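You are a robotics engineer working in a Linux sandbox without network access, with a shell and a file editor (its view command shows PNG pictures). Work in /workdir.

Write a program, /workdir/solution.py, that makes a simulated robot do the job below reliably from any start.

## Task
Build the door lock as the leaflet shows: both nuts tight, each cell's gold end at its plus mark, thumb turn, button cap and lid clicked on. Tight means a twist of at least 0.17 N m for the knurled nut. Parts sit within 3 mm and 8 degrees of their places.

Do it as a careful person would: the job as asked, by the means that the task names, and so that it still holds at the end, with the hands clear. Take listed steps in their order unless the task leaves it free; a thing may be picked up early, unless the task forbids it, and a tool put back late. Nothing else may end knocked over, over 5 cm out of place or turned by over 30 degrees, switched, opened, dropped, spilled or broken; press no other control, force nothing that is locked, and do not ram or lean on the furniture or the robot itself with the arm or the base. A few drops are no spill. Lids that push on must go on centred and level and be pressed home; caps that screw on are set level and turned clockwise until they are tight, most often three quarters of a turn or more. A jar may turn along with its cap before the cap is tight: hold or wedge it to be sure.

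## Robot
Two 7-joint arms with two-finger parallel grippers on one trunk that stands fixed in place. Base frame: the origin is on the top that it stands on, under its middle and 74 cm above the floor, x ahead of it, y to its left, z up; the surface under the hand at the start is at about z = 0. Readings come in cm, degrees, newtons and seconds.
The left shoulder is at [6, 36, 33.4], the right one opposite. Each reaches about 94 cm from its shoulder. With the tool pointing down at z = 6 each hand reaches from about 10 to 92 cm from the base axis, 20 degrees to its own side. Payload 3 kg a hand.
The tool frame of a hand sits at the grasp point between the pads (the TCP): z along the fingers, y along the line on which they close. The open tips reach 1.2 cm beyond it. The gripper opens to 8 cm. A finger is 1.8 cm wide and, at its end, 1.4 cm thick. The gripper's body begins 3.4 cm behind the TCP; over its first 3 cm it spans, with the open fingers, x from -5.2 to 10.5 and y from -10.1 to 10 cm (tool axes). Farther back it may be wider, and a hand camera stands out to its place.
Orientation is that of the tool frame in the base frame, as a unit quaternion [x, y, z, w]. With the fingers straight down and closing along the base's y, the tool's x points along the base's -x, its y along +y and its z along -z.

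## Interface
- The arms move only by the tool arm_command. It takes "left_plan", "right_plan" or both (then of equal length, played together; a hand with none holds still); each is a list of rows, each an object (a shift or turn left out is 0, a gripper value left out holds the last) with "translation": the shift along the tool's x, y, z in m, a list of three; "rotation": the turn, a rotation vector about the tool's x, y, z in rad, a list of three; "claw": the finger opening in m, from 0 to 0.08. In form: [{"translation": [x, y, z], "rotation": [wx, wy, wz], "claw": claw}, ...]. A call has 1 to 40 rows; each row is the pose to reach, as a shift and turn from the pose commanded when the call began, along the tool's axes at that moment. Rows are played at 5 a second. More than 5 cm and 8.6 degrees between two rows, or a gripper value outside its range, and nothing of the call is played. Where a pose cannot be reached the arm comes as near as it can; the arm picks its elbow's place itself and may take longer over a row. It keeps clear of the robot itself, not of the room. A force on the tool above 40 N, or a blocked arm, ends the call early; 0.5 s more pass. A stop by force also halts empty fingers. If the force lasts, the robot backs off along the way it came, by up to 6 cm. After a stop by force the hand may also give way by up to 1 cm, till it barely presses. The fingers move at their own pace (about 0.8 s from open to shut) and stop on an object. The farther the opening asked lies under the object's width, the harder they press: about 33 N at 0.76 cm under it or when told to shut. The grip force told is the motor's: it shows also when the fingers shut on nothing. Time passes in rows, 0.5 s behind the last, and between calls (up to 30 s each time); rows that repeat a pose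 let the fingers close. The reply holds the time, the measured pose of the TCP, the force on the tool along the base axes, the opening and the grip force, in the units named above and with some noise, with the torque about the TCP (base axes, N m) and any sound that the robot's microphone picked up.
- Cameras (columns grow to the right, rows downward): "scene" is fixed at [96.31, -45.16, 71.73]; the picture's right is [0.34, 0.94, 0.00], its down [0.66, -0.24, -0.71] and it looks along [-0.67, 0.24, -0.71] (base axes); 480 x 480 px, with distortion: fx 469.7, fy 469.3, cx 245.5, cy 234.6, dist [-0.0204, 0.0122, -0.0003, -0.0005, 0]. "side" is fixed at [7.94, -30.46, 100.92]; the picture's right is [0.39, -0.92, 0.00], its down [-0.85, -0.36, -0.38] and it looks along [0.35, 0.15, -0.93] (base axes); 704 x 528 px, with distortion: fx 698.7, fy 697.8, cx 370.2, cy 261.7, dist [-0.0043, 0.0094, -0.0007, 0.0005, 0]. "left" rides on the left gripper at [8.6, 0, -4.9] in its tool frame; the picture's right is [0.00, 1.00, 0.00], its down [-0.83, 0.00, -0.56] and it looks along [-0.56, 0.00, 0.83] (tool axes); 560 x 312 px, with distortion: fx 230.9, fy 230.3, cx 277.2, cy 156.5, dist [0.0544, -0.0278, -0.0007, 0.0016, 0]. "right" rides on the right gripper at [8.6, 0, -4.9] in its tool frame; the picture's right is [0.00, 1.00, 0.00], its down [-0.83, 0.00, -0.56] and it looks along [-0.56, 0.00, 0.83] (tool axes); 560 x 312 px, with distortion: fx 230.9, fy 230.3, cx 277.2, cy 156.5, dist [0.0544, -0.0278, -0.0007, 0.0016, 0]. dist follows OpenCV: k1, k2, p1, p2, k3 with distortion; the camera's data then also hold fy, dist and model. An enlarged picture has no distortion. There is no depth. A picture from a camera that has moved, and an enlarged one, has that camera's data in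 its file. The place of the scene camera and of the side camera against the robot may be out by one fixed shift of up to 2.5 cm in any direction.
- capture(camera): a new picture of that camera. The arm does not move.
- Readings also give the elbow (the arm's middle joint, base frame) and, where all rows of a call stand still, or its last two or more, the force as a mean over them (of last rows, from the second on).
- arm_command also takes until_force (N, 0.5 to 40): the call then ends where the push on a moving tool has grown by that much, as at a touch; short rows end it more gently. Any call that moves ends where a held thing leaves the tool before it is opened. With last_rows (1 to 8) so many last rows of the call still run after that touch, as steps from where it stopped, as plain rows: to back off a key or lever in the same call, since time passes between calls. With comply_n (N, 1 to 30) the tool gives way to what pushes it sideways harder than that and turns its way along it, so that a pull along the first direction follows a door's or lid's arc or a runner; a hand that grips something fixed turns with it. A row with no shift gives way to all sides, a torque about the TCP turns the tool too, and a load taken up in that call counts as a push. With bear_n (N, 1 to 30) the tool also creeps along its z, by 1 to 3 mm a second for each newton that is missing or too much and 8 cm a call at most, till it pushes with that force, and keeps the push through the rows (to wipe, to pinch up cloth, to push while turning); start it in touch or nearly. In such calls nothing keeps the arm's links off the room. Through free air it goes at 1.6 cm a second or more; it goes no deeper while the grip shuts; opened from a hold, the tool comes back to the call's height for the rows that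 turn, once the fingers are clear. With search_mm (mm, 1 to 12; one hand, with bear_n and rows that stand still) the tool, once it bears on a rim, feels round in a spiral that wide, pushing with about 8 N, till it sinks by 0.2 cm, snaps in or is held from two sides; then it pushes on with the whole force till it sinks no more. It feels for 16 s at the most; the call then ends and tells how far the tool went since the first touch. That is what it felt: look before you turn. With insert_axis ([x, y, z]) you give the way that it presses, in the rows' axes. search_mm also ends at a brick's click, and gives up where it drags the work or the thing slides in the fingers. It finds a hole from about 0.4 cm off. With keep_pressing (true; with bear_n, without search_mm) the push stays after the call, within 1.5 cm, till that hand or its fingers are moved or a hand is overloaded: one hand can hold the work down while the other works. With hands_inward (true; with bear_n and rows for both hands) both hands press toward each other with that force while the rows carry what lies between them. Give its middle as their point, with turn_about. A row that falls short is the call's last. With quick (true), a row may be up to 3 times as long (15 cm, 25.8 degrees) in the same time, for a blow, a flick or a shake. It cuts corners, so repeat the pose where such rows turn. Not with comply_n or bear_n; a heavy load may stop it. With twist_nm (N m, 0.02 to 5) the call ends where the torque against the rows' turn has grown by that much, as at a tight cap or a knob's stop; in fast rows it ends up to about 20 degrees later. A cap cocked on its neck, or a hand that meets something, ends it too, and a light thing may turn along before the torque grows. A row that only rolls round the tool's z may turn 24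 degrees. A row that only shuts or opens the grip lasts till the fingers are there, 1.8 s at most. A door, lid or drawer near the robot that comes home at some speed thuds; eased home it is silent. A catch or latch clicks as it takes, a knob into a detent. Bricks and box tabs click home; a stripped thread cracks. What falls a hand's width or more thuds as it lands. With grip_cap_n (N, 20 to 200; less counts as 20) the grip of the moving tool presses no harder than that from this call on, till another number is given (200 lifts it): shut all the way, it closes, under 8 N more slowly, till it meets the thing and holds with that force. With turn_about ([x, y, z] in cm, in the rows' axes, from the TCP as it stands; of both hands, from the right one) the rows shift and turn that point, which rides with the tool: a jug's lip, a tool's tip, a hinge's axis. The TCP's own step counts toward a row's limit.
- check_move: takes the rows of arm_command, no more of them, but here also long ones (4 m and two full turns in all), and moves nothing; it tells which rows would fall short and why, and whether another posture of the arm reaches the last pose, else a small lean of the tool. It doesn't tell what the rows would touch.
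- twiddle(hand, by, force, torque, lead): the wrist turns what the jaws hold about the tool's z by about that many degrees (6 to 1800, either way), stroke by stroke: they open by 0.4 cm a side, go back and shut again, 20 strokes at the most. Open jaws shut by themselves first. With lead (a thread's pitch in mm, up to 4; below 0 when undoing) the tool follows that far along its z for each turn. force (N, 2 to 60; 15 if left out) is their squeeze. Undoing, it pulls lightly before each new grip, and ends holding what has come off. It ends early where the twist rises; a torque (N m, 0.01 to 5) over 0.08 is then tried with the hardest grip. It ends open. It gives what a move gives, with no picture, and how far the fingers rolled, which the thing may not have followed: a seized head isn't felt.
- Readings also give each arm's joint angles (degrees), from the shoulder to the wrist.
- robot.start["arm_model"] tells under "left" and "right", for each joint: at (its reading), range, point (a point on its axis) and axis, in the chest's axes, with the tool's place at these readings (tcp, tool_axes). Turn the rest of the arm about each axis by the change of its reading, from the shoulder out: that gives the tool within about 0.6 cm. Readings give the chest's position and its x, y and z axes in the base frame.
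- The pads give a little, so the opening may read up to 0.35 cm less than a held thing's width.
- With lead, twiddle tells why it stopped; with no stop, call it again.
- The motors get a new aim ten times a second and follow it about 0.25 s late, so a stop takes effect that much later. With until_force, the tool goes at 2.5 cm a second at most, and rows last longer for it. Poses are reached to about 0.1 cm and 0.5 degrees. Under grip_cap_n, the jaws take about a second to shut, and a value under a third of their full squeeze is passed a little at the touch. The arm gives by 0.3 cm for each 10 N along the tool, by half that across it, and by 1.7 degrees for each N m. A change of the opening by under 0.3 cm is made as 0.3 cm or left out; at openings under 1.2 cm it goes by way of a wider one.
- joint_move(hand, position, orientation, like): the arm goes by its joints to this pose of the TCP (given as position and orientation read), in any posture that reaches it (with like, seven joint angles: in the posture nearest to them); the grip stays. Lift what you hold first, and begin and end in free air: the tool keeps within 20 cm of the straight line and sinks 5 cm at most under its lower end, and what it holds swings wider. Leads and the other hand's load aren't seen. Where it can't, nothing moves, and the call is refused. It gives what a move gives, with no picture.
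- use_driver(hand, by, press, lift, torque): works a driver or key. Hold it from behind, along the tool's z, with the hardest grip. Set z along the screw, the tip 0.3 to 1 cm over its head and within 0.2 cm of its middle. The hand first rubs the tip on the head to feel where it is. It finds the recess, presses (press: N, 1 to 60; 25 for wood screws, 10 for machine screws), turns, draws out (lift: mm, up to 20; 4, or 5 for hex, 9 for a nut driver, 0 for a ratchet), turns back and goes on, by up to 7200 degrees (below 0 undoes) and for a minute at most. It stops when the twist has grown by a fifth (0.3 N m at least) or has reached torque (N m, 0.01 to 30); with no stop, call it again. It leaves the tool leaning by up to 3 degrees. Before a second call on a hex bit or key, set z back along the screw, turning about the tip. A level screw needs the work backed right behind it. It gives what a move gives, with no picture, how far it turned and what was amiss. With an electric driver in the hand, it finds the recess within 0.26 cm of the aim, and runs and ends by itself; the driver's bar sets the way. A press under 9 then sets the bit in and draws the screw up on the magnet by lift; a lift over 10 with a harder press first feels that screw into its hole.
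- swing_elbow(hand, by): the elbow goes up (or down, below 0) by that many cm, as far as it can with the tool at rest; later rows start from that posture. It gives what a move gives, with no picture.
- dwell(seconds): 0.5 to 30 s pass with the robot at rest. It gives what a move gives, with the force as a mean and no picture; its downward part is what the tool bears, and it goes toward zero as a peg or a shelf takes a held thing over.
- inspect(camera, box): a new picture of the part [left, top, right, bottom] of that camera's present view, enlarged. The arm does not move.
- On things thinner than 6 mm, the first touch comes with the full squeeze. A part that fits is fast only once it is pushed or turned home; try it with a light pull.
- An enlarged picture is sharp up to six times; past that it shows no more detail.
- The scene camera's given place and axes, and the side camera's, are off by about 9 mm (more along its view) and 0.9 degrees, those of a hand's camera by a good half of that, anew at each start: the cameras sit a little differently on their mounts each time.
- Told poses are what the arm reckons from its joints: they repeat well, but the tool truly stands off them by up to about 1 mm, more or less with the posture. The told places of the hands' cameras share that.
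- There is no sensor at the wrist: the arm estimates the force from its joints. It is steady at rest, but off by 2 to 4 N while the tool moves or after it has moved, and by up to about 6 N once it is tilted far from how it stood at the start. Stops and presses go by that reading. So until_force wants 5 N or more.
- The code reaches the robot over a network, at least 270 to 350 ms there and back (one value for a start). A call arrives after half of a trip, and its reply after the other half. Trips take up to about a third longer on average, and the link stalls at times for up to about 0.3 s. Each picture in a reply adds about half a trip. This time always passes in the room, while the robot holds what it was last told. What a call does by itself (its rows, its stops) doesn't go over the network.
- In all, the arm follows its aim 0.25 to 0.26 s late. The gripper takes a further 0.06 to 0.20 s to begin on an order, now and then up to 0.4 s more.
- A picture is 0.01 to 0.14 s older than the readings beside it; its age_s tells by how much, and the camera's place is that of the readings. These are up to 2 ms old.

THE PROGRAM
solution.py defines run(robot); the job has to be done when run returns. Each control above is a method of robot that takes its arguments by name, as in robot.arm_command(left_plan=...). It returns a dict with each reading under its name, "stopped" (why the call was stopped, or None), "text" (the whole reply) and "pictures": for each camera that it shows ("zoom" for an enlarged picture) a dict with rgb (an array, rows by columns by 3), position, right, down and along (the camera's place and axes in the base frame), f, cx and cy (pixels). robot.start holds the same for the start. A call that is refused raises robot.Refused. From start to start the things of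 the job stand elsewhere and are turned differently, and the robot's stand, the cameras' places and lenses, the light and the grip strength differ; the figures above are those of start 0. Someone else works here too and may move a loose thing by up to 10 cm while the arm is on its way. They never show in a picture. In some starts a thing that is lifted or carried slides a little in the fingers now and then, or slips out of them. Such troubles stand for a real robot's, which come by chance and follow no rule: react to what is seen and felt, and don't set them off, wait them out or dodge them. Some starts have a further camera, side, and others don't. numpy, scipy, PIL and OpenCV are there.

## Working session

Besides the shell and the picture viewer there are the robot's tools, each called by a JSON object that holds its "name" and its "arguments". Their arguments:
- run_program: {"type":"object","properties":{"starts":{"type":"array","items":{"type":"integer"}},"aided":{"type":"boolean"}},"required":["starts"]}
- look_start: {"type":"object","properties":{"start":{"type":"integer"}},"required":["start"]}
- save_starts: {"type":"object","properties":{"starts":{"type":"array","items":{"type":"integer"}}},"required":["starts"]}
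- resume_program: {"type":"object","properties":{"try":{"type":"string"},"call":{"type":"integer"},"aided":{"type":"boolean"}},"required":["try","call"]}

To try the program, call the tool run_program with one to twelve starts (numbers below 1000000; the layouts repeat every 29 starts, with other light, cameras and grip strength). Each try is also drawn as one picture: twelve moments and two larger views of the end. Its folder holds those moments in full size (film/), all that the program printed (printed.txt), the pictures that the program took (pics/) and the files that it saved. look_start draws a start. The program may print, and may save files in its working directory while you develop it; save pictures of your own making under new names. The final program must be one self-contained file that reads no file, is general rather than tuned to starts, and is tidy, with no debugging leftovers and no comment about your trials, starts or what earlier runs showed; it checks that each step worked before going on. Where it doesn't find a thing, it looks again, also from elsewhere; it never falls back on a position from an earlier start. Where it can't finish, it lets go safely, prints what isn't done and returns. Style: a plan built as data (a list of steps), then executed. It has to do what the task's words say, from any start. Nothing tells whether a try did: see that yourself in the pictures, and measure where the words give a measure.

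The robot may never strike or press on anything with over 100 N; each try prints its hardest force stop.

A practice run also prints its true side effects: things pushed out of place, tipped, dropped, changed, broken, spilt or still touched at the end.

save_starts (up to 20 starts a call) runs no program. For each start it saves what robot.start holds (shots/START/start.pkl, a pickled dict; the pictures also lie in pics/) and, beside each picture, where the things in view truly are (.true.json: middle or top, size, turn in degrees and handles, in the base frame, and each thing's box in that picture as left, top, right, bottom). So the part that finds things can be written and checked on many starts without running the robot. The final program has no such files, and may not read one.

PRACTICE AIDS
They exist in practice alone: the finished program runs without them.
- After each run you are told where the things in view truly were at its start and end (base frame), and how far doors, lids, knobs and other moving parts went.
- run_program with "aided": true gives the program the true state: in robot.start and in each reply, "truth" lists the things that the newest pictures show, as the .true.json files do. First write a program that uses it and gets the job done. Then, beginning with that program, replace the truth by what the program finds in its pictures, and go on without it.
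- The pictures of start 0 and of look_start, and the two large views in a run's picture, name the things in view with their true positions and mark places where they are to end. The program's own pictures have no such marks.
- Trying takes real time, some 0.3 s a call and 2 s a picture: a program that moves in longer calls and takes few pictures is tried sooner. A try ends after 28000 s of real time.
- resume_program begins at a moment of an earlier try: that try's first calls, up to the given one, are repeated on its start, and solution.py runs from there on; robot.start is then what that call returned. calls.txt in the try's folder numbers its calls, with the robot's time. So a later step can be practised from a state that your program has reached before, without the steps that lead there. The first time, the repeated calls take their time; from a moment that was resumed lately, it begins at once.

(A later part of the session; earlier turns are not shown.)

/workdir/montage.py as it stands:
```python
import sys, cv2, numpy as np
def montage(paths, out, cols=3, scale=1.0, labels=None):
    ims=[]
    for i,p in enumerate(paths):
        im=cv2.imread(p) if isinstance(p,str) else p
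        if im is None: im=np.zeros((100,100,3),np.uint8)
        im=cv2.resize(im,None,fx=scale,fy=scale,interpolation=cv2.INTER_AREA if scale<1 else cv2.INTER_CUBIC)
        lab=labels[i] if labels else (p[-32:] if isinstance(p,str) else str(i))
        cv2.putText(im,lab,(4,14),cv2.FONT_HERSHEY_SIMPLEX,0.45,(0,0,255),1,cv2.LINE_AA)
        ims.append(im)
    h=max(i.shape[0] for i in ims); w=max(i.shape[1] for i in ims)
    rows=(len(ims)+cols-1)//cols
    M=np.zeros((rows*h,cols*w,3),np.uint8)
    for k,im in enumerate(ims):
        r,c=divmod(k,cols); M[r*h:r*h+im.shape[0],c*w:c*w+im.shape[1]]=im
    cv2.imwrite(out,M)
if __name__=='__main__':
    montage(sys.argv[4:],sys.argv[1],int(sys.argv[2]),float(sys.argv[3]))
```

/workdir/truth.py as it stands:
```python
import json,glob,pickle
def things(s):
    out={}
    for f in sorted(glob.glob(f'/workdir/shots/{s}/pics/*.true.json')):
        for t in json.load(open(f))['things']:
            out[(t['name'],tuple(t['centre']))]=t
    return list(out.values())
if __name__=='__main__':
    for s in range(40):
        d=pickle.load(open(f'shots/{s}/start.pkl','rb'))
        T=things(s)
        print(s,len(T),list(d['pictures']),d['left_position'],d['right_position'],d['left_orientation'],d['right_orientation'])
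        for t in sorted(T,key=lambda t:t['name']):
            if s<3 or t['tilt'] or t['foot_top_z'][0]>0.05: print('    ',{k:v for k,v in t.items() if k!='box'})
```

```bash
cd /workdir && cat src/j_work.py exp/dev.py exp/full.py t_plan2.py build.py ed.py
```

```text
# ---------------------------------------------------------------- handling the parts
# How far a pose may be off its guess, along and about the axes.

LYING = (0.4, 0.4, 0.04, 0.05, 0.05, 5)
STANDING = (0.2, 0.2, 0.15, 0.05, 0.05, 0.3)
HELD_LEVEL = (0.5, 0.1, 0.5, 0.1, 0.1, 2)
HELD_TILTED = (0.5, 0.1, 0.5, 2, 12, 3)
SEATED = (0.3, 0.3, 0.3, 3, 3, 4)
NUT_TORQUE_NM = 0.26
NUT_PITCH_MM = 1.0


class Builder(Station):
    """Carries out the steps. `carry` is what a hand holds now, with the hold as last seen."""

    def __init__(self, robot):
        super().__init__(robot)
        self.planner = Planner(self.room, self.bench)
        self.carry = None

    def do(self, step):
        """Fits one part; after a trouble it clears the hands, looks for what has gone and plans anew."""
        self.planner.failed = []
        for _ in range(10):
            carry = None
            try:
                self.clear_hands()
                while self.bench.gaps:
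                    self.search(PARTS, self.bench.gaps.pop())
                carry, direct = self.plan(step)
                trace('==', step.kind.name, 'direct' if direct else 'relay', carry.hand, carry.cost, carry.width, np.degrees(np.arccos(-carry.hold[2, 2])), self.link.readings['t'])
                self.take(carry)
                if direct:
                    return self.fit_in(step)
                self.set_down()
            except Trouble as trouble:
                print(f'Trouble with the {step.kind.name}: {trouble}.')
                if carry:
                    self.planner.shun(carry)
        raise Trouble(f'the {step.kind.name} could not be fitted')

    def plan(self, step):
        """A Carry for the step's part, and whether it leads to the seat or to a better place on the table."""
        if not self.bench.loose(step.kind):
            self.search([step.kind], self.base.xy)
        seat, things = self.base.at @ step.seat @ shift(z=step.stop), self.bench.loose(step.kind)
        carries = list(filter(None, (self.planner.direct(thing, seat) for thing in things)))
        if carries:
            return min(carries, key=lambda carry: carry.cost), True
        carry = next(filter(None, (self.planner.relay(thing, seat) for thing in things)), None)
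        if not carry:
            raise Trouble('no hand can take it' if things else 'it is not to be found')
        return carry, False

    # -- taking and putting

    def take(self, carry):
        arm, thing = self.arms[carry.hand], carry.thing
        self.go(arm, carry.take.above)
        arm.grip(carry.take.opening)
        thing.at = carry.take.part
        self.notice(arm)
        if thing in self.bench.things and not self.examine(arm, thing):
            self.bench.forget(thing)
        tool = thing.at @ carry.hold
        if thing not in self.bench.things or norm(apply(thing.at - carry.take.part, thing.kind.points)).max() > 2:
            raise Trouble('it is not where it was')
        self.approach(arm, raised(tool, max(thing.points[:, 2].max() + TIP + 1, tool[2, 3] + 2.5)))
        view = self.view(arm, arm.close_up(thing.surround(0.3)), thing)
        at, edges = fit([view], thing.kind.solids, thing.at, LYING)
        trace('near', untwist(inv(thing.at) @ at), edges, truly(self.link, thing.kind, at))
        if edges < 0.35:
            raise Trouble('it is not under the hand')
        thing.at, tool = at, at @ carry.hold
        if hand_gap(tool, hand_boxes(carry.take.opening), self.bench.skin(thing.xy, 12, [thing])) < -0.1:
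            raise Trouble('there is no room for the fingers')
        self.approach(arm, tool)
        width = arm.grip(0)
        self.carry = replace(carry, width=width)
        arm.load = max(EMPTY_HAND, norm(apply(inv(carry.hold), thing.kind.points)).max() + 1)
        trace('grip', untwist(inv(tool) @ arm.at), width, carry.width, arm.reading('grip_force'))
        if not -0.2 - 0.14 * carry.width < width - carry.width < 0.3:
            self.let_go(arm, carry.take.opening, at)
            raise Trouble('the fingers did not get it right')
        self.rise(arm)

    def approach(self, arm, goal):
        if arm.line(goal, 0.5, until_force=12):
            raise Trouble('the hand met something')

    def look_in_hand(self, arm):
        """Sets the hold right by a picture, since a part may lie off the middle or slide in the fingers."""
        carry, thing = self.carry, self.carry.thing
        if abs(arm.width - carry.width) > 0.2 + 0.1 * carry.width:
            raise Trouble('it has slipped')
        thing.at = arm.at @ inv(carry.hold)
        view = self.view(arm, arm.close_up(thing.surround(0.5)), thing)
        tool, solids = view[0].tool, placed(thing.kind.solids, inv(carry.hold))
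        level, tilted = (fit([view], solids, tool, spread, 0.55) for spread in (HELD_LEVEL, HELD_TILTED))
        seen, edges = tilted if tilted[1] > level[1] + 0.08 else level
        trace('in hand', untwist(inv(tool) @ level[0]), level[1], untwist(inv(tool) @ tilted[0]), tilted[1], arm.width)
        if edges < 0.4:
            raise Trouble('it lies askew in the fingers')
        carry.hold = carry.hold @ inv(seen) @ tool

    def let_go(self, arm, opening, at):
        self.carry.thing.at, self.carry, arm.load = at, None, EMPTY_HAND
        arm.grip(opening)

    def set_down(self):
        arm, put = self.arms[self.carry.hand], self.carry.put
        self.go(arm, put.above)
        with suppress(Trouble):
            self.look_in_hand(arm)
        goal = put.part @ self.carry.hold
        self.approach(arm, shift(z=1.5) @ goal)
        arm.line(shift(z=-0.1) @ goal, 0.2, until_force=8)
        trace('set down', (arm.at - goal)[:3, 3], arm.reading('force'))
        self.let_go(arm, put.opening, put.part)
        self.rise(arm)

    def clear_hands(self):
        """Puts aside what a hand still holds, or notes that it has gone."""
        if self.carry:
            arm, thing = self.arms[self.carry.hand], self.carry.thing
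            if arm.width < 0.3:
                trace('DROPPED', thing.kind.name, arm.at[:3, 3], [(T[:3, 3].round(1).tolist(), t) for T, t in true_now(self.link, thing.kind)])
                self.let_go(arm, 0, pose((*arm.at[:2, 3], 0)))
                self.bench.forget(thing)
            else:
                self.rise(arm)
                self.carry = self.planner.aside(self.carry) or self.carry
                self.set_down()

    # -- fitting

    def fit_in(self, step):
        arm, thing = self.arms[self.carry.hand], self.carry.thing
        host = self.bench.first(COVER) if step.kind is CAP else self.base
        seat = inv(self.base.at @ (COVER_SEAT if step.kind is CAP else np.eye(4))) @ self.carry.put.part
        self.go(arm, self.carry.put.above)
        clicks = self.link.clicks
        for _ in range(3):
            place = self.line_up(arm, step, host, seat)
            if self.lower(arm, step, place):
                break
            arm.line(shift(z=step.entry + 0.5) @ arm.aim, 0.5)
        else:
            raise Trouble('it does not go into its seat')
        home = shift(z=-step.stop) @ place
        self.let_go(arm, self.carry.put.opening if step.finish != 'screw' else 0, home)
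        thing.fitted = True
        if step.finish == 'screw':
            self.screw(arm, step)
        if step.finish in ('press', 'click'):
            self.press(arm, thing, clicks + (step.finish == 'click'))
        arm.line(raised(arm.aim, 13))
        self.check_seat(arm, thing, host, shift(z=-step.stop) @ seat)

    def line_up(self, arm, step, host, seat):
        """Holds the part near its seat, sees both in one view and brings it over the seat; tells where to let it go."""
        over = shift(z=step.entry - step.stop)
        aside = max(0.0, 2 * (step.kind.radius - 3.8))
        arm.line(shift(z=1.3) @ over @ host.at @ seat @ self.carry.hold @ shift(x=-aside))
        self.look_in_hand(arm)
        seen, edges = fit([self.view(arm, arm.picture(), host)], host.kind.solids, host.at, STANDING)
        trace('host', untwist(inv(host.at) @ seen), edges)
        place = (seen if edges > 0.35 else host.at) @ seat
        place = pose(place[:3, 3], yaw_of(place))
        if aside:
            arm.line(shift(z=1.3) @ over @ place @ self.carry.hold)
        self.approach(arm, shift(z=0.4) @ over @ place @ self.carry.hold)
        trace('over seat', untwist(inv(arm.aim) @ arm.at), arm.reading('force'))
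        return place

    def lower(self, arm, step, place):
        """Lowers the part by feel, searching round where it catches; tells whether it got down."""
        def short():
            return (arm.at @ inv(self.carry.hold) - place)[2, 3] > (0.5 if step.kind is CELL else 0.25)

        stopped = arm.line(shift(z=-0.1) @ place @ self.carry.hold, 0.12, until_force=8)
        trace('down', stopped, (arm.at @ inv(self.carry.hold) - place)[:3, 3], arm.reading('force'))
        for force in () if step.kind is CELL else (6, 12):
            if short():
                arm.bear(force, 3, search_mm=3)
                trace('searched', (arm.at @ inv(self.carry.hold) - place)[:3, 3], arm.reading('force'))
                self.look_in_hand(arm)
        if arm.width < 0.3:
            raise Trouble('it has slipped')
        return not short()

    def press(self, arm, thing, clicks):
        """Presses a part home with the shut fingertips, till it is down and the clicks have been heard."""
        top = tool_at(apply(thing.at, [0, 0, thing.kind.height + TIP]), yaw_of(arm.aim @ POINTING_DOWN))
        arm.line(shift(z=1.4) @ top)
        arm.grip(0)
        for _ in range(3):
            arm.line(shift(z=-0.2) @ top, 0.15, until_force=8)
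            trace('touch', (arm.at - top)[:3, 3], arm.reading('force'))
            arm.bear(30, 8)
            trace('pressed', (arm.at - top)[:3, 3], arm.reading('force'), self.link.clicks - clicks)
            if (arm.at - top)[2, 3] < 0.3 and self.link.clicks >= clicks:
                return
            arm.line(shift(z=1.0) @ top, 0.5)
        trace('NOT HOME', thing.kind.name)

    def screw(self, arm, step):
        """Turns the nut down till it stands the twist twice in a row."""
        start, turned, stalls = arm.at, 0.0, 0
        for _ in range(10):
            reply = self.link.call('twiddle', hand=arm.name, by=720, force=30, torque=NUT_TORQUE_NM, lead=NUT_PITCH_MM)
            arm.aim, rolled = arm.at, abs(reply.get('fingers rolled', 0))
            turned += rolled
            stalls = (1 + (stalls and rolled < 90)) * ('twist' in str(reply['stopped']))
            trace('twiddle', (arm.at - start)[:3, 3], rolled, reply.get('strokes'), arm.reading('force'), arm.width, stalls)
            if stalls == 2:
                return
            sunk = min(turned / 360 * NUT_PITCH_MM / 10, step.stop)
            arm.line(tool_at(start[:3, 3] - [0, 0, sunk], yaw_of(arm.aim @ POINTING_DOWN)), 0.2, until_force=10)
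        trace('NOT TIGHT')

    def check_seat(self, arm, thing, host, seat):
        picture = arm.close_up(thing.surround(4))
        seen, _ = fit([self.view(arm, picture, host)], host.kind.solids, host.at, STANDING, 0.25)
        at, edges = fit([self.view(arm, picture, thing)], thing.kind.solids, seen @ seat, SEATED)
        off = untwist(inv(seen @ seat) @ at)
        trace('seated', off, edges, likeness(picture, thing.kind, at), likeness(picture, thing.kind, at @ turn(z=180)), truly(self.link, thing.kind, host.at @ seat))
        thing.at = host.at @ seat


def run(robot):
    builder = B[0] = Builder(robot)
    left = leaflet_steps((1, 1, 1, 1))
    try:
        left = leaflet_steps(builder.survey())
        while left:
            builder.do(left[0])
            left.pop(0)
    except Trouble as trouble:
        print(f'Stopped: {trouble}.')
    with suppress(Trouble):
        builder.clear_hands()
    for arm in builder.arms.values():
        with suppress(Trouble):
            builder.park(arm)
    print('Not done: ' + ', '.join(step.kind.name for step in left) if left else 'The lock is built.')

import pickle, time as _time, traceback
LOG=[]; NOTE=['']; CALLS=[0]
def said(link): return ' | '.join(l for l in link.readings['text'].split('\n') if not l.startswith(('t:','left_','right_','chest','left joints','right joints')))[:400]
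def _f(a):
    if isinstance(a,np.ndarray): return '['+' '.join(f'{x:.2f}' for x in a.ravel())+']'
    return f'{a:.2f}' if isinstance(a,(float,np.floating)) else str(a)
_TR=open('trace.txt','w')
def trace(*a): print(f'{CALLS[0]}:',*map(_f,a),file=_TR,flush=True); NOTE[0]=a[0]
_call=Link.call
def _logged(self,control,**k):
    CALLS[0]+=1
    try: r=_call(self,control,**k)
    except Refusal as e:
        CALLS[0]-=1; trace('REFUSED',control,str(e)[-70:],np.array(k.get('position',[0.])),np.array(k.get('like',[0.]))); raise
    if r.get('heard') or r.get('stopped') and 'as much as was asked' not in str(r['stopped']): trace('   >>',control,r.get('heard'),str(r.get('stopped'))[:200])
    for c,p in r.get('pictures',{}).items():
        LOG.append(dict(call=CALLS[0],cam=k.get('camera'),box=k.get('box'),pic=dict(p,rgb=cv2.imencode('.png',p['rgb'])[1]),read={a:b for a,b in self.readings.items() if a not in('pictures','arm_model')},state=STATE()))
    return r
Link.call=_logged
B=[None]
def STATE():
    b=B[0]
    return b and dict(things=[(t.kind.name,t.at.copy(),t.fitted) for t in b.bench.things],mount={h:a.mount.copy() for h,a in b.arms.items()})
def save(): pickle.dump(LOG,open('log.pkl','wb'))
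_KIND={'dead bolt':BOLT,'round buzzer':BUZZER,'worm motor':MOTOR,'large gear':LARGE_GEAR,'small gear':SMALL_GEAR,'circuit board':BOARD,'lock cover':COVER,'teal cell':CELL,'knurled nut':NUT,'thumb turn':TURN,'red button cap':CAP,'battery lid':LID}
def truth_things(robot):
    out={}
    for t in robot.start['truth']:
        if t['name'] in _KIND:
            k=_KIND[t['name']]; z=t['centre'][2]-t['size'][2]/2; T=pose((*t['centre'][:2],z if z>.12 else 0),t['yaw'])
            out[tuple(t['centre'])]=Thing(k,T@shift(-1.12) if k is MOTOR else T)
    return list(out.values())
def true_now(link,kind):
    out=[]
    for t in link.readings.get('truth',[]):
        if _KIND.get(t['name']) is kind:
            T=pose(t['centre'],t['yaw'])@shift(z=-t['size'][2]/2); out.append((T@shift(-1.12) if kind is MOTOR else T,t.get('tilt',0)))
    return out
def truly(link,kind,at):
    c=true_now(link,kind)
    if not c: return ''
    T,tilt=min(c,key=lambda T:norm((T[0]-at)[:3,3])); d=(at-T)[:3,3]
    return f"{'TRUE' if norm(d)<1.2 else 'FALSE'} {_f(d)} {wrap(yaw_of(at)-yaw_of(T),kind.period):.0f} tilt {tilt}"
def _tinit(self,*a): Exception.__init__(self,*a); trace('   !! trouble:',*a)
Trouble.__init__=_tinit

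_run=run
def run(robot):
    c0=_time.process_time()
    for c,p in robot.start['pictures'].items(): LOG.append(dict(call=-1-len(LOG),cam=c,box=None,pic=dict(p,rgb=cv2.imencode('.png',p['rgb'])[1]),read={a:v for a,v in robot.start.items() if a not in('pictures','arm_model')},state=None))
    try: _run(robot)
    except Exception: trace(traceback.format_exc()); print('CRASH',traceback.format_exc()[-300:])
    save(); trace('END cpu',_time.process_time()-c0)
from t_plan import *
for s in map(int,sys.argv[1:]):
    t=time.time(); B,room,bench=world(s); pl=Planner(room,bench)
    print(s,B[:2,3].round(),yaw_of(B).round(),end=': ')
    for st in leaflet_steps((1,-1,1,-1)):
        L=bench.loose(st.kind); seat=B@st.seat@shift(z=st.stop)
        if not L: print(st.kind.name,'?',end=', '); continue
        ways=pl.fitting(st,L[0],seat)
        if not ways: print(f'[NO SEAT {st.kind.name}]',end=' ')
        cs=[c for c in (pl.direct(st,t,t.at,seat,ways) for t in L) if c]
        if cs:
            c=min(cs,key=lambda c:c.cost); print(f'{c.hand[0]}{c.cost:.0f}'+(f'~{c.put.roll}' if st.sink else '')+('L' if ways[0][2][0] else ''),end=' '); th=c.thing
        else:
            th=L[0]; t1=time.time(); c=pl.relay(st,th,seat,ways)
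            print(f'<{c.hand[0]}{c.cost:.0f}'+(f'/{np.degrees(np.arccos(-c.hold[2,2])):.0f}' if c.hold[2,2]>-.999 else '')+'>'+('L' if ways[0][2][0] else '') if c else f'[{st.kind.name.upper()} {th.xy.round()} {yaw_of(th.at):.0f}]',end=' ')
        th.at=B@st.seat; th.fitted=True
    print(round(time.time()-t),flush=True)
"""build.py [extra files...]: solution.py = src/[a-z]_*.py (only those up to letter given by -u) + extra"""
import sys,glob
args=sys.argv[1:]; upto='z'
if args and args[0]=='-u': upto=args[1]; args=args[2:]
files=[f for f in sorted(glob.glob('/workdir/src/?_*.py')) if f.split('/')[-1][0]<=upto]+args
open('/workdir/solution.py','w').write(''.join(open(f).read() for f in files))
print(files)
def sub(f,a,b,n=1):
    f='/workdir/'+f; s=open(f).read(); assert s.count(a)>=1,(f,a); open(f,'w').write(s.replace(a,b) if n==0 else s.replace(a,b,n))
def span(f,a,b,new):
    f='/workdir/'+f; s=open(f).read(); i=s.index(a); j=s.index(b,i) if b else len(s); open(f,'w').write(s[:i]+new+s[j:])
```

```bash
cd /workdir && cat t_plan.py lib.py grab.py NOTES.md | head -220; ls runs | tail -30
```

```text
from lib import *
P=pickle.load(open('plates.pkl','rb'))
def world(s):
    B=pose(P[s][:3,3],round(yaw_of(P[s])/45)*45)
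    room=Room(); d=start(s)
    for h in HANDS: room.posture[h]=np.array(d[h+'_joint angles'])*SENSE[h]
    room.furnish(B,LEAFLET_STAND.moved(B@shift(1.5,26)))
    bench=Bench(); bench.things=[Thing(BASE,B,True)]+[Thing(k,T) for k,T in true_things(s)]
    return B,room,bench
if __name__=='__main__':
  for s in map(int,sys.argv[1:]):
    t=time.time(); B,room,bench=world(s); pl=Planner(room,bench)
    print(s,B[:2,3].round(),yaw_of(B).round(),[tool_pose(h,q)[:3,3].round().tolist() for h,q in room.parked.items()],round(time.time()-t,1),end=': ')
    for st in leaflet_steps((1,-1,1,-1)):
        L=bench.loose(st.kind)
        if not L: print(st.kind.name,'?',end=', '); continue
        cs=[c for c in (pl.direct(t,B@st.seat@shift(z=st.stop)) for t in L) if c]
        if cs:
            c=min(cs,key=lambda c:c.cost); print(f'{st.kind.name[:5]} {c.hand[0]} {c.take.cost:.0f}+{c.put.cost:.0f}',end=', '); th=c.thing
        else:
            th=L[0]; t1=time.time(); c=pl.relay(th,B@st.seat@shift(z=st.stop))
            print(st.kind.name.upper(),apply(inv(B),th.at[:3,3])[:2].round(),c and f'{c.hand[0]} {c.cost:.0f} w{c.width} lean{np.degrees(np.arccos(-c.hold[2,2])):.0f} {time.time()-t1:.0f}s',end=', ')
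        th.at=B@st.seat; th.fitted=True
    print(round(time.time()-t,1))
import glob,pickle,sys,json,time
for _f in sorted(glob.glob('/workdir/src/?_*.py')): exec(compile(open(_f).read(),_f,'exec'))
from montage import montage
from truth import things as _things
KIND={'dead bolt':BOLT,'round buzzer':BUZZER,'worm motor':MOTOR,'large gear':LARGE_GEAR,'small gear':SMALL_GEAR,'circuit board':BOARD,'lock cover':COVER,'teal cell':CELL,'knurled nut':NUT,'thumb turn':TURN,'red button cap':CAP,'battery lid':LID}
def true_pose(t):
    k=KIND[t['name']]; T=pose((*t['centre'][:2],t['centre'][2]-t['size'][2]/2 if t['centre'][2]-t['size'][2]/2>.12 else 0),t['yaw'])
    return T@shift(-1.22+.1) if k is MOTOR else T
def true_things(s):
    th=_things(s); th=th.values() if isinstance(th,dict) else th
    return [(KIND[t['name']],true_pose(t)) for t in th if t['name'] in KIND]
def start(s): return pickle.load(open(f'/workdir/shots/{s}/start.pkl','rb'))
def overlay(pic,solids,T,hiding=(),k=1,gain=.7,im=None,colour=(255,0,255)):
    if im is None: im=cv2.resize((255*(pic.rgb[...,::-1]/255.)**gain).astype('u1'),None,fx=k,fy=k,interpolation=cv2.INTER_CUBIC)
    P,n=outline(pic,solids,T,hiding)
    for p in pic.project(apply(T,P)): cv2.circle(im,(int(((p[0]+.5)*k-.5)*16),int(((p[1]+.5)*k-.5)*16)),9,colour,-1,cv2.LINE_AA,4)
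    return im
KINDS={k.name:k for k in (BASE,CELL,BUZZER,BOLT,BOARD,MOTOR,LARGE_GEAR,SMALL_GEAR,COVER,NUT,CAP,TURN,LID,RACK,LEAFLET)}
def load(run):
    L=pickle.load(open(glob.glob(f'/workdir/runs/{run:03d}_*/log.pkl' if isinstance(run,int) else f'/workdir/runs/{run}/log.pkl')[0],'rb')); out={}
    for e in L: out[e['call']]=e
    return out
def pic(e,mount=None):
    p=Picture(dict(e['pic'],rgb=cv2.imdecode(e['pic']['rgb'],1)))
    if e['cam'] in HANDS: p.tool=p.told@inv(MOUNT); p.tool[:3,3]=e['read'][e['cam']+'_position']; p.at=p.tool@MOUNT@(e['state']['mount'][e['cam']] if mount is None else mount); p.opening=e['read'][e['cam']+'_gripper_width']
    return p
def state(e): return [Thing(KINDS[n],T,f) for n,T,f in e['state']['things']]
def draw(e,k=1,mount=None):
    p=pic(e,mount); th=[t for t in state(e) if t.kind is not LEAFLET]; im=None; F=placed(finger_solids(p.opening),p.tool) if e['cam'] in HANDS else []
    for t in th: im=overlay(p,t.kind.solids,t.at,[s for u in th if u is not t and norm(u.xy-t.xy)<20 for s in u.solids]+F,k,im=im)
    return overlay(p,finger_marks(p.opening),p.tool,(),k,im=im,colour=(0,255,255)) if F else im
from lib import *
# grab.py cols scale run:call ...  (raw pictures; +call draws overlay)
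ims=[];C={}
for a in sys.argv[3:]:
    r,c=a.split(':'); L=C.setdefault(r,None) or load(r if '_' in r else int(r)); C={r:L}; k=float(sys.argv[2])
    ims.append(draw(L[int(c)],k) if c[0]=='+' else cv2.resize(pic(L[int(c)]).rgb[...,::-1],None,fx=k,fy=k,interpolation=cv2.INTER_CUBIC))
montage(ims,'view/a.png',int(sys.argv[1]),1,sys.argv[3:])
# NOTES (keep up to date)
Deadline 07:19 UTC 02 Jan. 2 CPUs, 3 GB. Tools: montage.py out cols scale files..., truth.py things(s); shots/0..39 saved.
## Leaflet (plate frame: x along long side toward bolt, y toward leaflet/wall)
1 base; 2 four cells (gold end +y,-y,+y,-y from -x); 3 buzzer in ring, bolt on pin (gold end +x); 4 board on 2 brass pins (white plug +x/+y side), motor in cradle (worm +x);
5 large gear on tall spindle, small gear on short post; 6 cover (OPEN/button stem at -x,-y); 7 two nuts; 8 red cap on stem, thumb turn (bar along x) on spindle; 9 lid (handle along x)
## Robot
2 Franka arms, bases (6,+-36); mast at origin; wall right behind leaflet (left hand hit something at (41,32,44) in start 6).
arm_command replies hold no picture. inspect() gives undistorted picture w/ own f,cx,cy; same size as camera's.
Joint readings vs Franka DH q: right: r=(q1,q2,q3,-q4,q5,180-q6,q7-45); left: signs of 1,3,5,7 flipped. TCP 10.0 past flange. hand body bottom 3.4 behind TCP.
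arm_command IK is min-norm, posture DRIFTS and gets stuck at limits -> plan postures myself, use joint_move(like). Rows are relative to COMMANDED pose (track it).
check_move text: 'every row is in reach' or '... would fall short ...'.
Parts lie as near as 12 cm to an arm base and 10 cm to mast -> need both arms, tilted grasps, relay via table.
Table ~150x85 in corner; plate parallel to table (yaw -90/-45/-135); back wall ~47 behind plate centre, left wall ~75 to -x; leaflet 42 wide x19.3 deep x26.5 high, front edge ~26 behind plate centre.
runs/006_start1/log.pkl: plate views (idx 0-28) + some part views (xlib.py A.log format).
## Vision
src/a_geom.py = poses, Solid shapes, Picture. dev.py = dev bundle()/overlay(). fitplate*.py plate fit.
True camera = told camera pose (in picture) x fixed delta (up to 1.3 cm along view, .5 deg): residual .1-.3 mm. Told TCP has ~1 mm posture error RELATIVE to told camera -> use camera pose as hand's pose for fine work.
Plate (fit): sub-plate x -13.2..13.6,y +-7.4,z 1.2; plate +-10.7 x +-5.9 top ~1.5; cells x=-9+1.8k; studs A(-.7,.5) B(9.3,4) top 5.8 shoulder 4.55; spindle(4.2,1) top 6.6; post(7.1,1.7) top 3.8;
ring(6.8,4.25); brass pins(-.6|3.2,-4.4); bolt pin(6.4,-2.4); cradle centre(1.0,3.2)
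008_start1
009_start16
010_start16
011_start16
012_start0
012_start1
012_start16
012_start6
013_start0
013_start21
014_start1
014_start12
014_start16
014_start19
014_start2
014_start21
014_start28
014_start3
014_start34
014_start4
014_start7
014_start8
015_start0
015_start1
015_start16
015_start2
015_start3
015_start5
016_start5
017_start1
```

View /workdir/start0/pics/000_side.png

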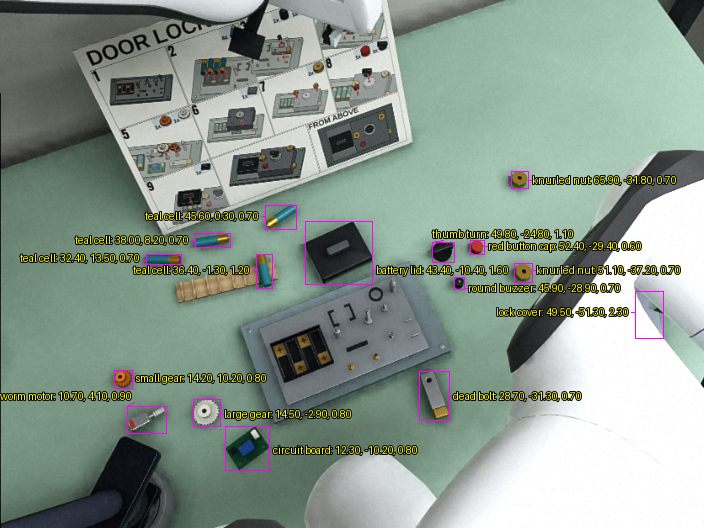

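View /workdir/start0/pics/000_scene.png

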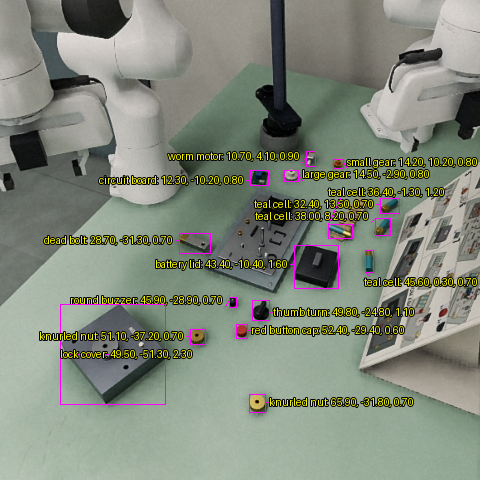

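```bash
cd /workdir && cut -c1-220 runs/015_start0/trace.txt | tail -150 | head -150; cat runs/015_start0/printed.txt | tail -20
```

```text
283: in hand [-0.10 -0.01 0.07 0.00 0.00 0.48] 0.87 [-0.11 -0.01 0.08 -0.36 0.25 0.52] 0.87 1.70
284: host [-0.05 -0.00 -0.10 0.02 0.00 -0.09] 0.83
285: over seat [-0.07 0.02 -0.04 -0.11 0.04 -0.13] [-0.30 0.50 0.80]
286: down False [-0.02 -0.01 0.00] [-1.00 1.40 2.40]
289: seated [0.18 -0.03 -0.42 0.32 0.59 0.40] 0.81 1.00 0.64 TRUE [-0.01 0.07 -0.05] -1 tilt 0
289: == large gear direct left 9.38 1.70 0.00 496.80
294: examine large gear [14.49 -2.91 -0.01] 122.54 0.77 0.92 True TRUE [-0.01 -0.01 -0.01] 3 tilt 0
296: near [-0.06 -0.02 -0.06 -0.00 0.00 0.10] 0.78 TRUE [0.04 -0.05 -0.06] 3 tilt 0
298: grip [-0.01 0.01 -0.01 -0.10 0.05 -0.13] 1.45 1.70 [33.30]
302: in hand [-0.06 -0.00 0.02 0.00 -0.00 -0.14] 0.84 [-0.05 -0.00 0.02 0.20 -0.10 -0.80] 0.84 1.45
303: host [0.04 0.07 -0.09 -0.00 0.00 -0.09] 0.63
304: over seat [-0.01 0.03 0.03 -0.04 0.10 -0.19] [-0.90 2.10 -3.00]
305: down False [0.03 -0.01 0.01] [-1.30 1.00 1.90]
308: seated [-0.03 0.03 -0.02 -0.23 -0.16 0.24] 0.62 0.40 0.40 TRUE [-0.11 0.03 0.00] 2 tilt 0
308: == small gear direct right 10.88 1.30 0.00 537.20
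318: examine small gear [14.03 10.05 -0.00] -88.23 0.83 0.95 True TRUE [0.03 0.05 -0.00] 1 tilt 0
320: near [-0.07 0.02 -0.04 0.00 0.00 0.35] 0.92 TRUE [0.05 0.12 -0.04] 1 tilt 0
322: grip [-0.04 -0.01 -0.03 -0.00 0.16 0.02] 1.22 1.30 [32.70]
327: in hand [-0.01 -0.00 0.04 0.00 -0.00 0.00] 0.90 [-0.02 -0.00 0.05 0.13 -0.15 0.10] 0.90 1.22
328: host [0.07 0.00 -0.02 0.01 0.00 -0.07] 0.70
329: over seat [-0.07 0.00 0.01 0.10 0.12 -0.28] [1.50 -1.60 -0.60]
330: down True [0.04 0.01 1.55] [-0.60 -0.80 -0.90]
331:    >> arm_command None stopped in row 3 (right hand): it sank and bears again, or is held from two sides; the commanded pose is now the measured one
331: searched [-0.02 -0.03 -0.06] [-0.20 0.90 -0.20]
332: in hand [-0.00 0.00 -0.01 0.00 0.00 -0.03] 0.88 [0.00 0.00 -0.02 0.15 0.21 0.02] 0.88 1.22
335: seated [-0.05 -0.02 -0.00 0.38 -0.41 0.30] 0.93 0.97 0.97 TRUE [0.04 0.07 0.00] 1 tilt 0
335: == cover direct right 6.65 4.20 0.00 591.80
340: examine cover [49.51 -51.27 -0.01] -155.87 0.92 1.04 True TRUE [0.01 0.03 -0.06] 0 tilt 0
342: near [0.04 0.01 -0.02 0.00 0.02 -0.08] 0.92 TRUE [-0.02 0.00 -0.08] 0 tilt 0
344: grip [0.01 -0.00 0.01 0.01 0.26 -0.06] 3.56 4.20 [33.10]
348: in hand [0.00 -0.01 0.02 -0.04 -0.10 0.02] 0.90 [0.01 -0.01 0.01 0.02 -0.37 0.07] 0.91 3.56
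349: host [0.06 0.04 -0.04 -0.00 0.00 0.03] 0.92
351: over seat [0.03 0.03 0.01 0.18 0.03 0.18] [2.00 -1.00 -1.10]
352: down False [0.06 -0.00 -0.03] [0.80 -0.80 3.80]
355: seated [0.11 0.09 -0.01 0.17 0.21 0.23] 0.82 0.88 0.61 TRUE [-0.04 0.05 -0.05] 0 tilt 0
355: == nut direct right 9.06 2.40 0.00 630.00
360: examine nut [65.91 -31.76 0.01] -5.10 0.90 1.08 True TRUE [0.01 0.04 0.01] -6 tilt 0
362: near [0.00 0.00 0.00 0.00 0.00 0.00] 0.00 FALSE [-0.19 -8.56 0.01] 4 tilt 0
362:    !! trouble: it is not under the hand
362: == nut direct right 9.06 2.40 0.00 644.10
367: examine nut [65.91 -31.76 0.00] 24.90 0.00 0.00 False FALSE [-0.19 -8.56 0.00] 4 tilt 0
367:   hit nut 1.00
368: examine nut [66.15 -23.17 0.01] -4.27 0.93 1.12 True TRUE [0.05 0.03 0.01] 5 tilt 0
368:    !! trouble: it is not where it was
368: == nut direct right 9.46 2.40 0.00 650.40
372: examine nut [66.15 -23.14 0.01] 22.31 0.91 1.09 True TRUE [0.05 0.06 0.01] 1 tilt 0
374: near [-0.12 -0.03 0.01 -0.00 -0.00 -0.62] 0.96 TRUE [-0.04 -0.01 0.02] 1 tilt 0
376: grip [-0.03 -0.01 0.01 0.11 0.03 0.01] 2.09 2.40 [33.00]
381: in hand [0.08 -0.00 -0.05 -0.00 0.02 0.03] 1.00 [0.10 -0.00 -0.06 -0.06 0.27 0.06] 1.00 2.09
382: host [0.01 0.08 0.01 0.00 0.01 0.20] 0.68
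383: over seat [0.03 0.05 0.03 -0.03 -0.21 -0.23] [1.00 -1.30 -1.20]
384: down True [0.06 -0.05 0.30] [0.10 -0.50 1.00]
385:    >> arm_command None stopped in row 3 (right hand): the force on the tool passed its limit at 61 N (the readings are from after the stop); the commanded pose is now the measured one
385: searched [0.01 -0.02 -0.27] [-0.40 -2.20 1.50]
386: in hand [0.24 -0.00 -0.29 0.01 0.00 -0.03] 1.00 [0.24 -0.00 -0.29 0.26 -0.01 0.11] 0.99 2.09
388:    >> twiddle None the force on the tool passed its limit at 59 N (the readings are from after the stop); the commanded pose is now the measured one
388: twiddle [-0.08 -0.12 0.61] 41.00 1 [-1.50 -0.60 4.50] 1.93 0
390:    >> twiddle None the force on the tool passed its limit at 54 N (the readings are from after the stop); the commanded pose is now the measured one
390: twiddle [-0.11 -0.11 0.59] 11.00 1 [1.20 -1.70 0.00] 1.93 0
392:    >> twiddle None the force on the tool passed its limit at 40 N (the readings are from after the stop); the commanded pose is now the measured one
392: twiddle [-0.11 -0.11 0.59] 0.00 0 [-0.10 -1.40 -1.80] 1.93 0
394:    >> twiddle None the force on the tool passed its limit at 47 N (the readings are from after the stop); the commanded pose is now the measured one
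394: twiddle [-0.18 0.00 0.64] 109.00 2 [-1.40 -2.90 5.40] 1.93 0
396: twiddle [-0.12 -0.01 0.62] 720.00 5 [1.10 -0.80 -1.30] 3.13 0
398: twiddle [-0.06 0.07 -0.29] 720.00 5 [-0.90 -0.20 0.20] 3.15 0
400: twiddle [-0.15 0.01 -0.53] 487.00 8 [0.60 -0.20 -1.60] 3.20 0
402:    >> twiddle None the twist at the wrist rose to the torque asked for
402: twiddle [-0.13 0.00 -0.58] 89.00 3 [-0.10 0.20 -0.80] 3.38 1
404:    >> twiddle None the twist at the wrist rose to the torque asked for
404: twiddle [-0.05 -0.03 -0.60] 12.00 2 [1.90 -0.20 -1.40] 3.27 2
406: seated [-0.02 -0.02 -0.02 0.37 -0.00 -1.38] 0.90 1.00 1.00 TRUE [-0.03 0.03 0.00] 1 tilt 0
406: == nut direct right 5.15 2.40 0.00 916.70
414: examine nut [51.09 -37.26 0.01] 30.62 0.88 1.05 True TRUE [-0.01 -0.06 0.01] -3 tilt 0
416: near [-0.10 0.02 0.01 0.00 -0.00 0.62] 0.98 TRUE [-0.10 -0.09 0.02] -3 tilt 0
418: grip [-0.04 -0.02 -0.02 0.05 0.25 -0.23] 2.02 2.40 [33.00]
419:    >> arm_command None stopped in row 5 (right hand): the held thing left the tool; the commanded pose is now the measured one
419:    !! trouble: the right hand did not get where it was sent
419: DROPPED nut [50.95 -37.30 11.55] [([48.2, -35.0, 0.0], 180), ([31.2, -15.6, 5.0], 0)]
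422: station right [30.00 0.00 0.70] 947.10
423:   hit nut 1.00
424: examine nut [48.29 -35.02 -0.00] -1.92 0.72 0.86 True TRUE [0.09 -0.02 -0.00] 3 tilt 180
424: == nut direct right 5.33 2.40 0.00 947.10
428: examine nut [48.11 -35.01 -0.00] 0.40 0.81 0.97 True TRUE [-0.09 -0.01 -0.00] 5 tilt 180
430: near [-0.16 -0.05 -0.11 -0.00 0.01 -2.93] 0.79 TRUE [-0.24 -0.07 -0.11] 2 tilt 180
432: grip [-0.00 -0.00 0.00 -0.00 -0.01 -0.01] 2.02 2.40 [32.80]
436: in hand [-0.09 -0.01 0.12 -0.00 0.01 0.08] 0.70 [0.08 -0.02 -0.01 0.41 -0.95 0.14] 0.76 2.02
437: host [-0.12 0.14 -0.06 -0.00 0.00 -0.03] 0.69
438: over seat [-0.04 -0.03 -0.03 -0.05 0.27 -0.22] [0.10 -0.40 -0.70]
439: down False [-0.02 0.03 0.12] [-0.80 -1.50 4.60]
441: twiddle [-0.04 -0.19 0.07] 720.00 5 [0.30 -0.80 -0.40] 3.22 0
443:    >> twiddle None the force on the tool passed its limit at 105 N (the readings are from after the stop); the commanded pose is now the measured one
443: twiddle [0.03 -0.07 -0.08] 90.00 2 [2.20 -1.30 3.20] 1.20 0
445: twiddle [-0.06 -0.20 -0.18] 720.00 5 [1.50 -0.20 -1.20] 2.00 0
447: twiddle [-0.05 -0.19 -0.15] 720.00 5 [0.10 -0.80 -0.70] 2.09 0
449: twiddle [-0.02 -0.11 -0.72] 720.00 5 [0.90 -0.80 -1.40] 3.13 0
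451: twiddle [0.01 -0.25 -0.74] 720.00 5 [2.20 -0.50 -1.40] 3.13 0
453: twiddle [-0.02 -0.15 -0.74] 720.00 5 [0.70 0.40 0.50] 3.13 0
455: twiddle [-0.02 -0.24 -0.67] 720.00 5 [0.60 0.60 -2.00] 3.13 0
457: twiddle [0.01 -0.21 -0.71] 720.00 5 [0.10 -0.50 -0.20] 3.13 0
459: twiddle [-0.04 -0.14 -0.75] 720.00 5 [2.10 0.40 -0.20] 3.13 0
460: NOT TIGHT
462: seated [0.02 -0.12 -0.14 -0.61 -0.16 -0.37] 0.86 0.98 0.97 TRUE [0.02 0.05 0.00] -6 tilt 180
462: == button cap direct right 15.95 1.90 0.00 1431.40
469: examine button cap [52.46 -29.47 0.00] 75.09 0.80 0.96 True TRUE [0.06 -0.07 0.00] -5 tilt 0
471: near [-0.04 -0.02 -0.03 0.00 0.00 1.49] 0.91 TRUE [0.07 -0.11 -0.03] -3 tilt 0
473: grip [-0.01 -0.05 0.01 -0.05 0.25 -0.02] 1.79 1.90 [33.40]
479:    !! trouble: joint_move was refused: it found no way there; nothing moved
478: REFUSED joint_move joint_move was refused: it found no way there; nothing moved [29.34 -19.53 16.00] [-81.53 92.93 97.38 168.54 -83.34 94.34 -153.00]
483: in hand [0.02 -0.00 0.01 0.01 -0.01 0.00] 0.99 [0.02 -0.00 0.01 0.12 -0.15 0.05] 0.99 1.79
485: set down [0.03 -0.00 -0.02] [-0.10 -0.70 0.10]
487: == button cap direct left 6.01 1.90 0.00 1484.60
495: examine button cap [52.48 -16.41 -0.00] 47.16 0.78 0.94 True TRUE [-0.12 -0.11 -0.00] -2 tilt 0
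497: near [0.00 0.01 -0.03 0.00 0.00 1.04] 0.94 TRUE [-0.13 -0.09 -0.03] -1 tilt 0
499: grip [0.06 0.00 -0.05 0.00 0.00 0.20] 1.79 1.90 [32.80]
503: in hand [-0.06 0.00 0.08 -0.00 -0.00 -0.11] 0.99 [-0.06 0.00 0.08 -0.09 -0.01 -0.19] 0.99 1.79
504: host [0.05 0.08 -0.13 0.00 -0.02 -0.36] 0.91
505: over seat [0.01 0.01 -0.01 -0.05 -0.11 -0.02] [-1.00 2.00 -1.30]
506: down True [-0.01 0.01 0.20] [0.80 -0.10 0.40]
510: touch [0.01 -0.07 0.30] [-0.40 1.40 0.00]
511:    >> arm_command snap None
511: pressed [-0.02 -0.06 0.15] [-5.80 14.40 29.30] 0
513: seated [-0.01 -0.02 0.06 0.26 -0.26 -0.61] 0.98 1.00 1.00 TRUE [-0.16 -0.03 0.00] -1 tilt 0
513: == thumb turn direct left 3.96 0.90 0.00 1533.40
518: examine thumb turn [49.87 -24.79 -0.00] 134.74 0.99 1.14 True TRUE [0.07 0.01 -0.00] 1 tilt 0
520: near [-0.01 0.06 -0.04 -0.00 0.00 -0.68] 0.99 TRUE [0.04 -0.04 -0.04] 0 tilt 0
522: grip [0.08 0.03 0.02 -0.04 -0.11 0.22] 0.83 0.90 [33.40]
526: in hand [-0.05 0.00 0.00 -0.00 0.01 0.09] 1.00 [-0.05 0.00 -0.01 0.02 0.50 0.21] 1.00 0.83
527: host [-0.04 0.04 -0.04 0.01 -0.00 -0.08] 0.80
528: over seat [0.04 -0.00 0.01 0.15 0.07 0.21] [0.70 1.90 -2.20]
529: down True [0.02 -0.01 0.38] [-0.60 0.40 -0.90]
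530:    >> arm_command None stopped in row 3 (left hand): it sank and bears again, or is held from two sides; the commanded pose is now the measured one
530: searched [-0.10 -0.01 0.04] [0.00 0.10 1.10]
531: in hand [-0.00 -0.00 -0.00 0.00 0.01 -0.10] 0.85 [0.00 0.00 -0.02 0.07 0.61 -0.16] 0.86 0.83
535: touch [0.03 -0.09 0.11] [0.80 1.80 4.10]
536:    >> arm_command snap None
536: pressed [0.04 -0.07 -0.01] [-6.50 14.70 29.10] 0
538: seated [-0.09 0.01 -0.13 -0.19 -0.33 -0.36] 1.00 0.59 0.64 TRUE [-0.01 0.03 0.00] 0 tilt 0
538: == lid direct left 10.39 1.20 0.00 1584.70
543: examine lid [43.35 -10.36 -0.01] 138.97 0.73 0.79 True TRUE [-0.05 0.04 -0.01] -0 tilt 0
545: near [-0.08 0.01 -0.05 -0.00 0.00 0.07] 0.83 TRUE [0.01 -0.01 -0.06] 0 tilt 0
547: grip [-0.04 -0.03 -0.01 -0.17 0.19 -0.10] 1.10 1.20 [32.80]
551: in hand [0.13 -0.00 0.03 -0.01 -0.03 -0.16] 0.81 [0.17 0.01 0.01 0.28 -1.28 0.12] 0.92 1.10
552: host [-0.03 0.05 -0.04 0.00 -0.00 0.12] 0.73
554: over seat [-0.01 0.01 -0.02 -0.11 -0.13 -0.13] [-0.90 -0.80 -0.80]
555: down False [-0.07 -0.02 0.11] [-2.40 2.70 3.60]
559: touch [-0.01 -0.06 0.19] [-0.60 -0.50 -1.40]
560:    >> arm_command snap None
560: pressed [-0.04 -0.04 0.05] [-5.10 13.50 30.20] 0
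562: seated [-0.07 0.03 -0.02 1.26 0.99 0.54] 0.81 0.74 0.75 TRUE [-0.05 0.04 0.00] 0 tilt 0
565: END cpu 31.04
Trouble with the bolt: the left hand did not get where it was sent.
Trouble with the nut: it is not under the hand.
Trouble with the nut: it is not where it was.
Trouble with the nut: the right hand did not get where it was sent.
Trouble with the button cap: joint_move was refused: it found no way there; nothing moved.
The lock is built.
```

```bash
cd /workdir && grep -B6 -A4 "left the tool" runs/015_*/trace.txt | cut -c1-200 | grep -v "examine\|near\|hit" | head -90
```

```text
runs/015_start0/trace.txt-183: down False [-0.00 0.03 -0.02] [-0.30 0.50 -1.20]
runs/015_start0/trace.txt-186: seated [0.02 0.03 -0.07 0.23 0.99 -0.08] 0.92 1.00 1.00 TRUE [-0.07 -0.01 -0.05] -2 tilt 0
runs/015_start0/trace.txt-186: == bolt direct left 13.98 2.00 0.00 295.20
runs/015_start0/trace.txt-196: grip [0.03 -0.03 0.00 -0.11 -0.04 -0.22] 1.96 2.00 [32.50]
runs/015_start0/trace.txt:197:    >> arm_command None stopped in row 4 (left hand): the held thing left the tool; the commanded pose is now the measured one
runs/015_start0/trace.txt-197:    !! trouble: the left hand did not get where it was sent
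runs/015_start0/trace.txt-197: DROPPED bolt [29.15 -30.87 11.05] [([28.3, -30.8, 0.0], 0)]
runs/015_start0/trace.txt-200: station left [15.00 -12.00 0.70] 323.40
--
runs/015_start0/trace.txt-404: twiddle [-0.05 -0.03 -0.60] 12.00 2 [1.90 -0.20 -1.40] 3.27 2
runs/015_start0/trace.txt-406: seated [-0.02 -0.02 -0.02 0.37 -0.00 -1.38] 0.90 1.00 1.00 TRUE [-0.03 0.03 0.00] 1 tilt 0
runs/015_start0/trace.txt-406: == nut direct right 5.15 2.40 0.00 916.70
runs/015_start0/trace.txt-418: grip [-0.04 -0.02 -0.02 0.05 0.25 -0.23] 2.02 2.40 [33.00]
runs/015_start0/trace.txt:419:    >> arm_command None stopped in row 5 (right hand): the held thing left the tool; the commanded pose is now the measured one
runs/015_start0/trace.txt-419:    !! trouble: the right hand did not get where it was sent
runs/015_start0/trace.txt-419: DROPPED nut [50.95 -37.30 11.55] [([48.2, -35.0, 0.0], 180), ([31.2, -15.6, 5.0], 0)]
runs/015_start0/trace.txt-422: station right [30.00 0.00 0.70] 947.10
--
runs/015_start1/trace.txt-331: down False [-0.03 -0.05 -0.00] [0.10 0.00 1.70]
runs/015_start1/trace.txt-334: seated [0.00 -0.01 -0.01 -0.05 -0.21 0.14] 0.63 0.93 0.96 TRUE [-0.00 0.01 0.00] -7 tilt 0
runs/015_start1/trace.txt-334: == small gear direct left 7.59 1.30 0.00 600.80
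runs/015_start1/trace.txt-343: grip [-0.04 0.02 0.07 0.12 -0.11 0.18] 1.19 1.30 [40.30]
runs/015_start1/trace.txt:344:    >> arm_command None stopped in row 5 (left hand): the held thing left the tool; the commanded pose is now the measured one
runs/015_start1/trace.txt-344:    !! trouble: the left hand did not get where it was sent
runs/015_start1/trace.txt-344: DROPPED small gear [39.59 -9.47 12.83] [([39.6, -9.4, 0.0], 0)]
runs/015_start1/trace.txt-347: station left [-21.00 12.00 0.70] 627.60
--
runs/015_start1/trace.txt-439: in hand [0.37 -0.02 0.08 0.00 -0.01 -0.03] 0.56 [0.18 -0.01 0.23 0.08 -3.55 -0.63] 0.66 1.92
runs/015_start1/trace.txt-441: set down [0.03 0.00 0.14] [-2.20 -0.90 6.00]
runs/015_start1/trace.txt-443: == nut direct left 3.83 2.40 0.00 827.00
runs/015_start1/trace.txt-456: grip [-0.05 -0.02 0.02 -0.23 -0.00 0.17] 1.94 2.40 [40.90]
runs/015_start1/trace.txt:457:    >> arm_command None stopped in row 5 (left hand): the held thing left the tool; the commanded pose is now the measured one
runs/015_start1/trace.txt-457:    !! trouble: the left hand did not get where it was sent
runs/015_start1/trace.txt-457: DROPPED nut [42.67 3.21 12.14] [([33.0, -50.2, 0.0], 0), ([43.6, -2.8, 0.4], 90)]
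runs/015_start1/trace.txt-460: station left [-30.00 12.00 0.70] 861.10
--
runs/015_start16/trace.txt-118:    !! trouble: it is not where it was
runs/015_start16/trace.txt-118: == cell relay left 12.30 1.40 0.00 173.80
runs/015_start16/trace.txt-130: grip [-0.03 0.02 -0.01 -0.11 0.12 -0.07] 1.28 1.40 [38.20]
runs/015_start16/trace.txt-133: in hand [0.02 -0.02 0.06 0.00 0.01 0.17] 0.95 [0.02 -0.00 0.08 0.39 0.50 -0.02] 0.94 1.28
runs/015_start16/trace.txt:134:    >> arm_command thud stopped in row 7 (left hand): the held thing left the tool; the commanded pose is now the measured one
runs/015_start16/trace.txt-134:    !! trouble: the hand met something
runs/015_start16/trace.txt-134: DROPPED cell [33.09 -4.39 12.89] [([46.5, 31.6, 1.6], 11), ([61.6, 17.7, 0.0], 0), ([33.5, -3.8, 0.2], 148), ([51.7, 20.4, 0.5], 7)]
runs/015_start16/trace.txt-137: station left [30.00 15.00 0.70] 214.70
--
runs/015_start16/trace.txt-170: == cell relay left 8.73 1.40 0.00 273.20
runs/015_start16/trace.txt-184: grip [0.08 0.01 0.03 0.02 -0.17 0.15] 1.28 1.40 [37.90]
runs/015_start16/trace.txt-187: in hand [-0.14 -0.01 0.00 0.00 0.00 0.49] 0.83 [-0.22 0.00 0.08 0.07 -4.48 1.11] 0.93 1.28
runs/015_start16/trace.txt:188:    >> arm_command thud stopped in row 5 (left hand): the held thing left the tool; the commanded pose is now the measured one
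runs/015_start16/trace.txt-188:    !! trouble: the hand met something
runs/015_start16/trace.txt-188: DROPPED cell [31.85 -2.91 13.67] [([46.5, 31.6, 1.6], 11), ([31.1, -2.1, 0.2], 50), ([45.2, 30.4, 1.6], 123), ([51.7, 20.4, 0.5], 7)]
runs/015_start16/trace.txt-191: station left [30.00 12.00 0.70] 314.50
--
runs/015_start3/trace.txt-446: twiddle [0.02 -0.10 -0.57] 2.00 2 [-1.20 0.00 -2.60] 3.17 2
runs/015_start3/trace.txt-448: seated [0.03 0.04 0.04 0.02 -1.03 0.38] 0.87 1.00 1.00 TRUE [-0.08 0.02 0.00] 7 tilt 0
runs/015_start3/trace.txt-448: == nut direct right 5.16 2.40 0.00 940.20
runs/015_start3/trace.txt-461: grip [-0.03 -0.04 -0.02 0.12 0.23 0.01] 2.08 2.40 [35.80]
runs/015_start3/trace.txt:462:    >> arm_command None stopped in row 3 (right hand): the held thing left the tool; the commanded pose is now the measured one
runs/015_start3/trace.txt-462:    !! trouble: the right hand did not get where it was sent
runs/015_start3/trace.txt-462: DROPPED nut [50.23 -34.07 8.54] [([31.2, -15.6, 5.0], 0), ([50.5, -33.9, 0.0], 0)]
runs/015_start3/trace.txt-465: station right [30.00 0.00 0.70] 971.80
```

```bash
cd /workdir && python -c "import mujoco" ; python -c "import numba"; python -c "import pybullet"; python -V; pip list 2>/dev/null | head -30
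```

```text
Python 3.13.15Traceback (most recent call last):
  File "<string>", line 1, in <module>
    import numba
ModuleNotFoundError: No module named 'numba'
Traceback (most recent call last):
  File "<string>", line 1, in <module>
    import pybullet
ModuleNotFoundError: No module named 'pybullet'
```

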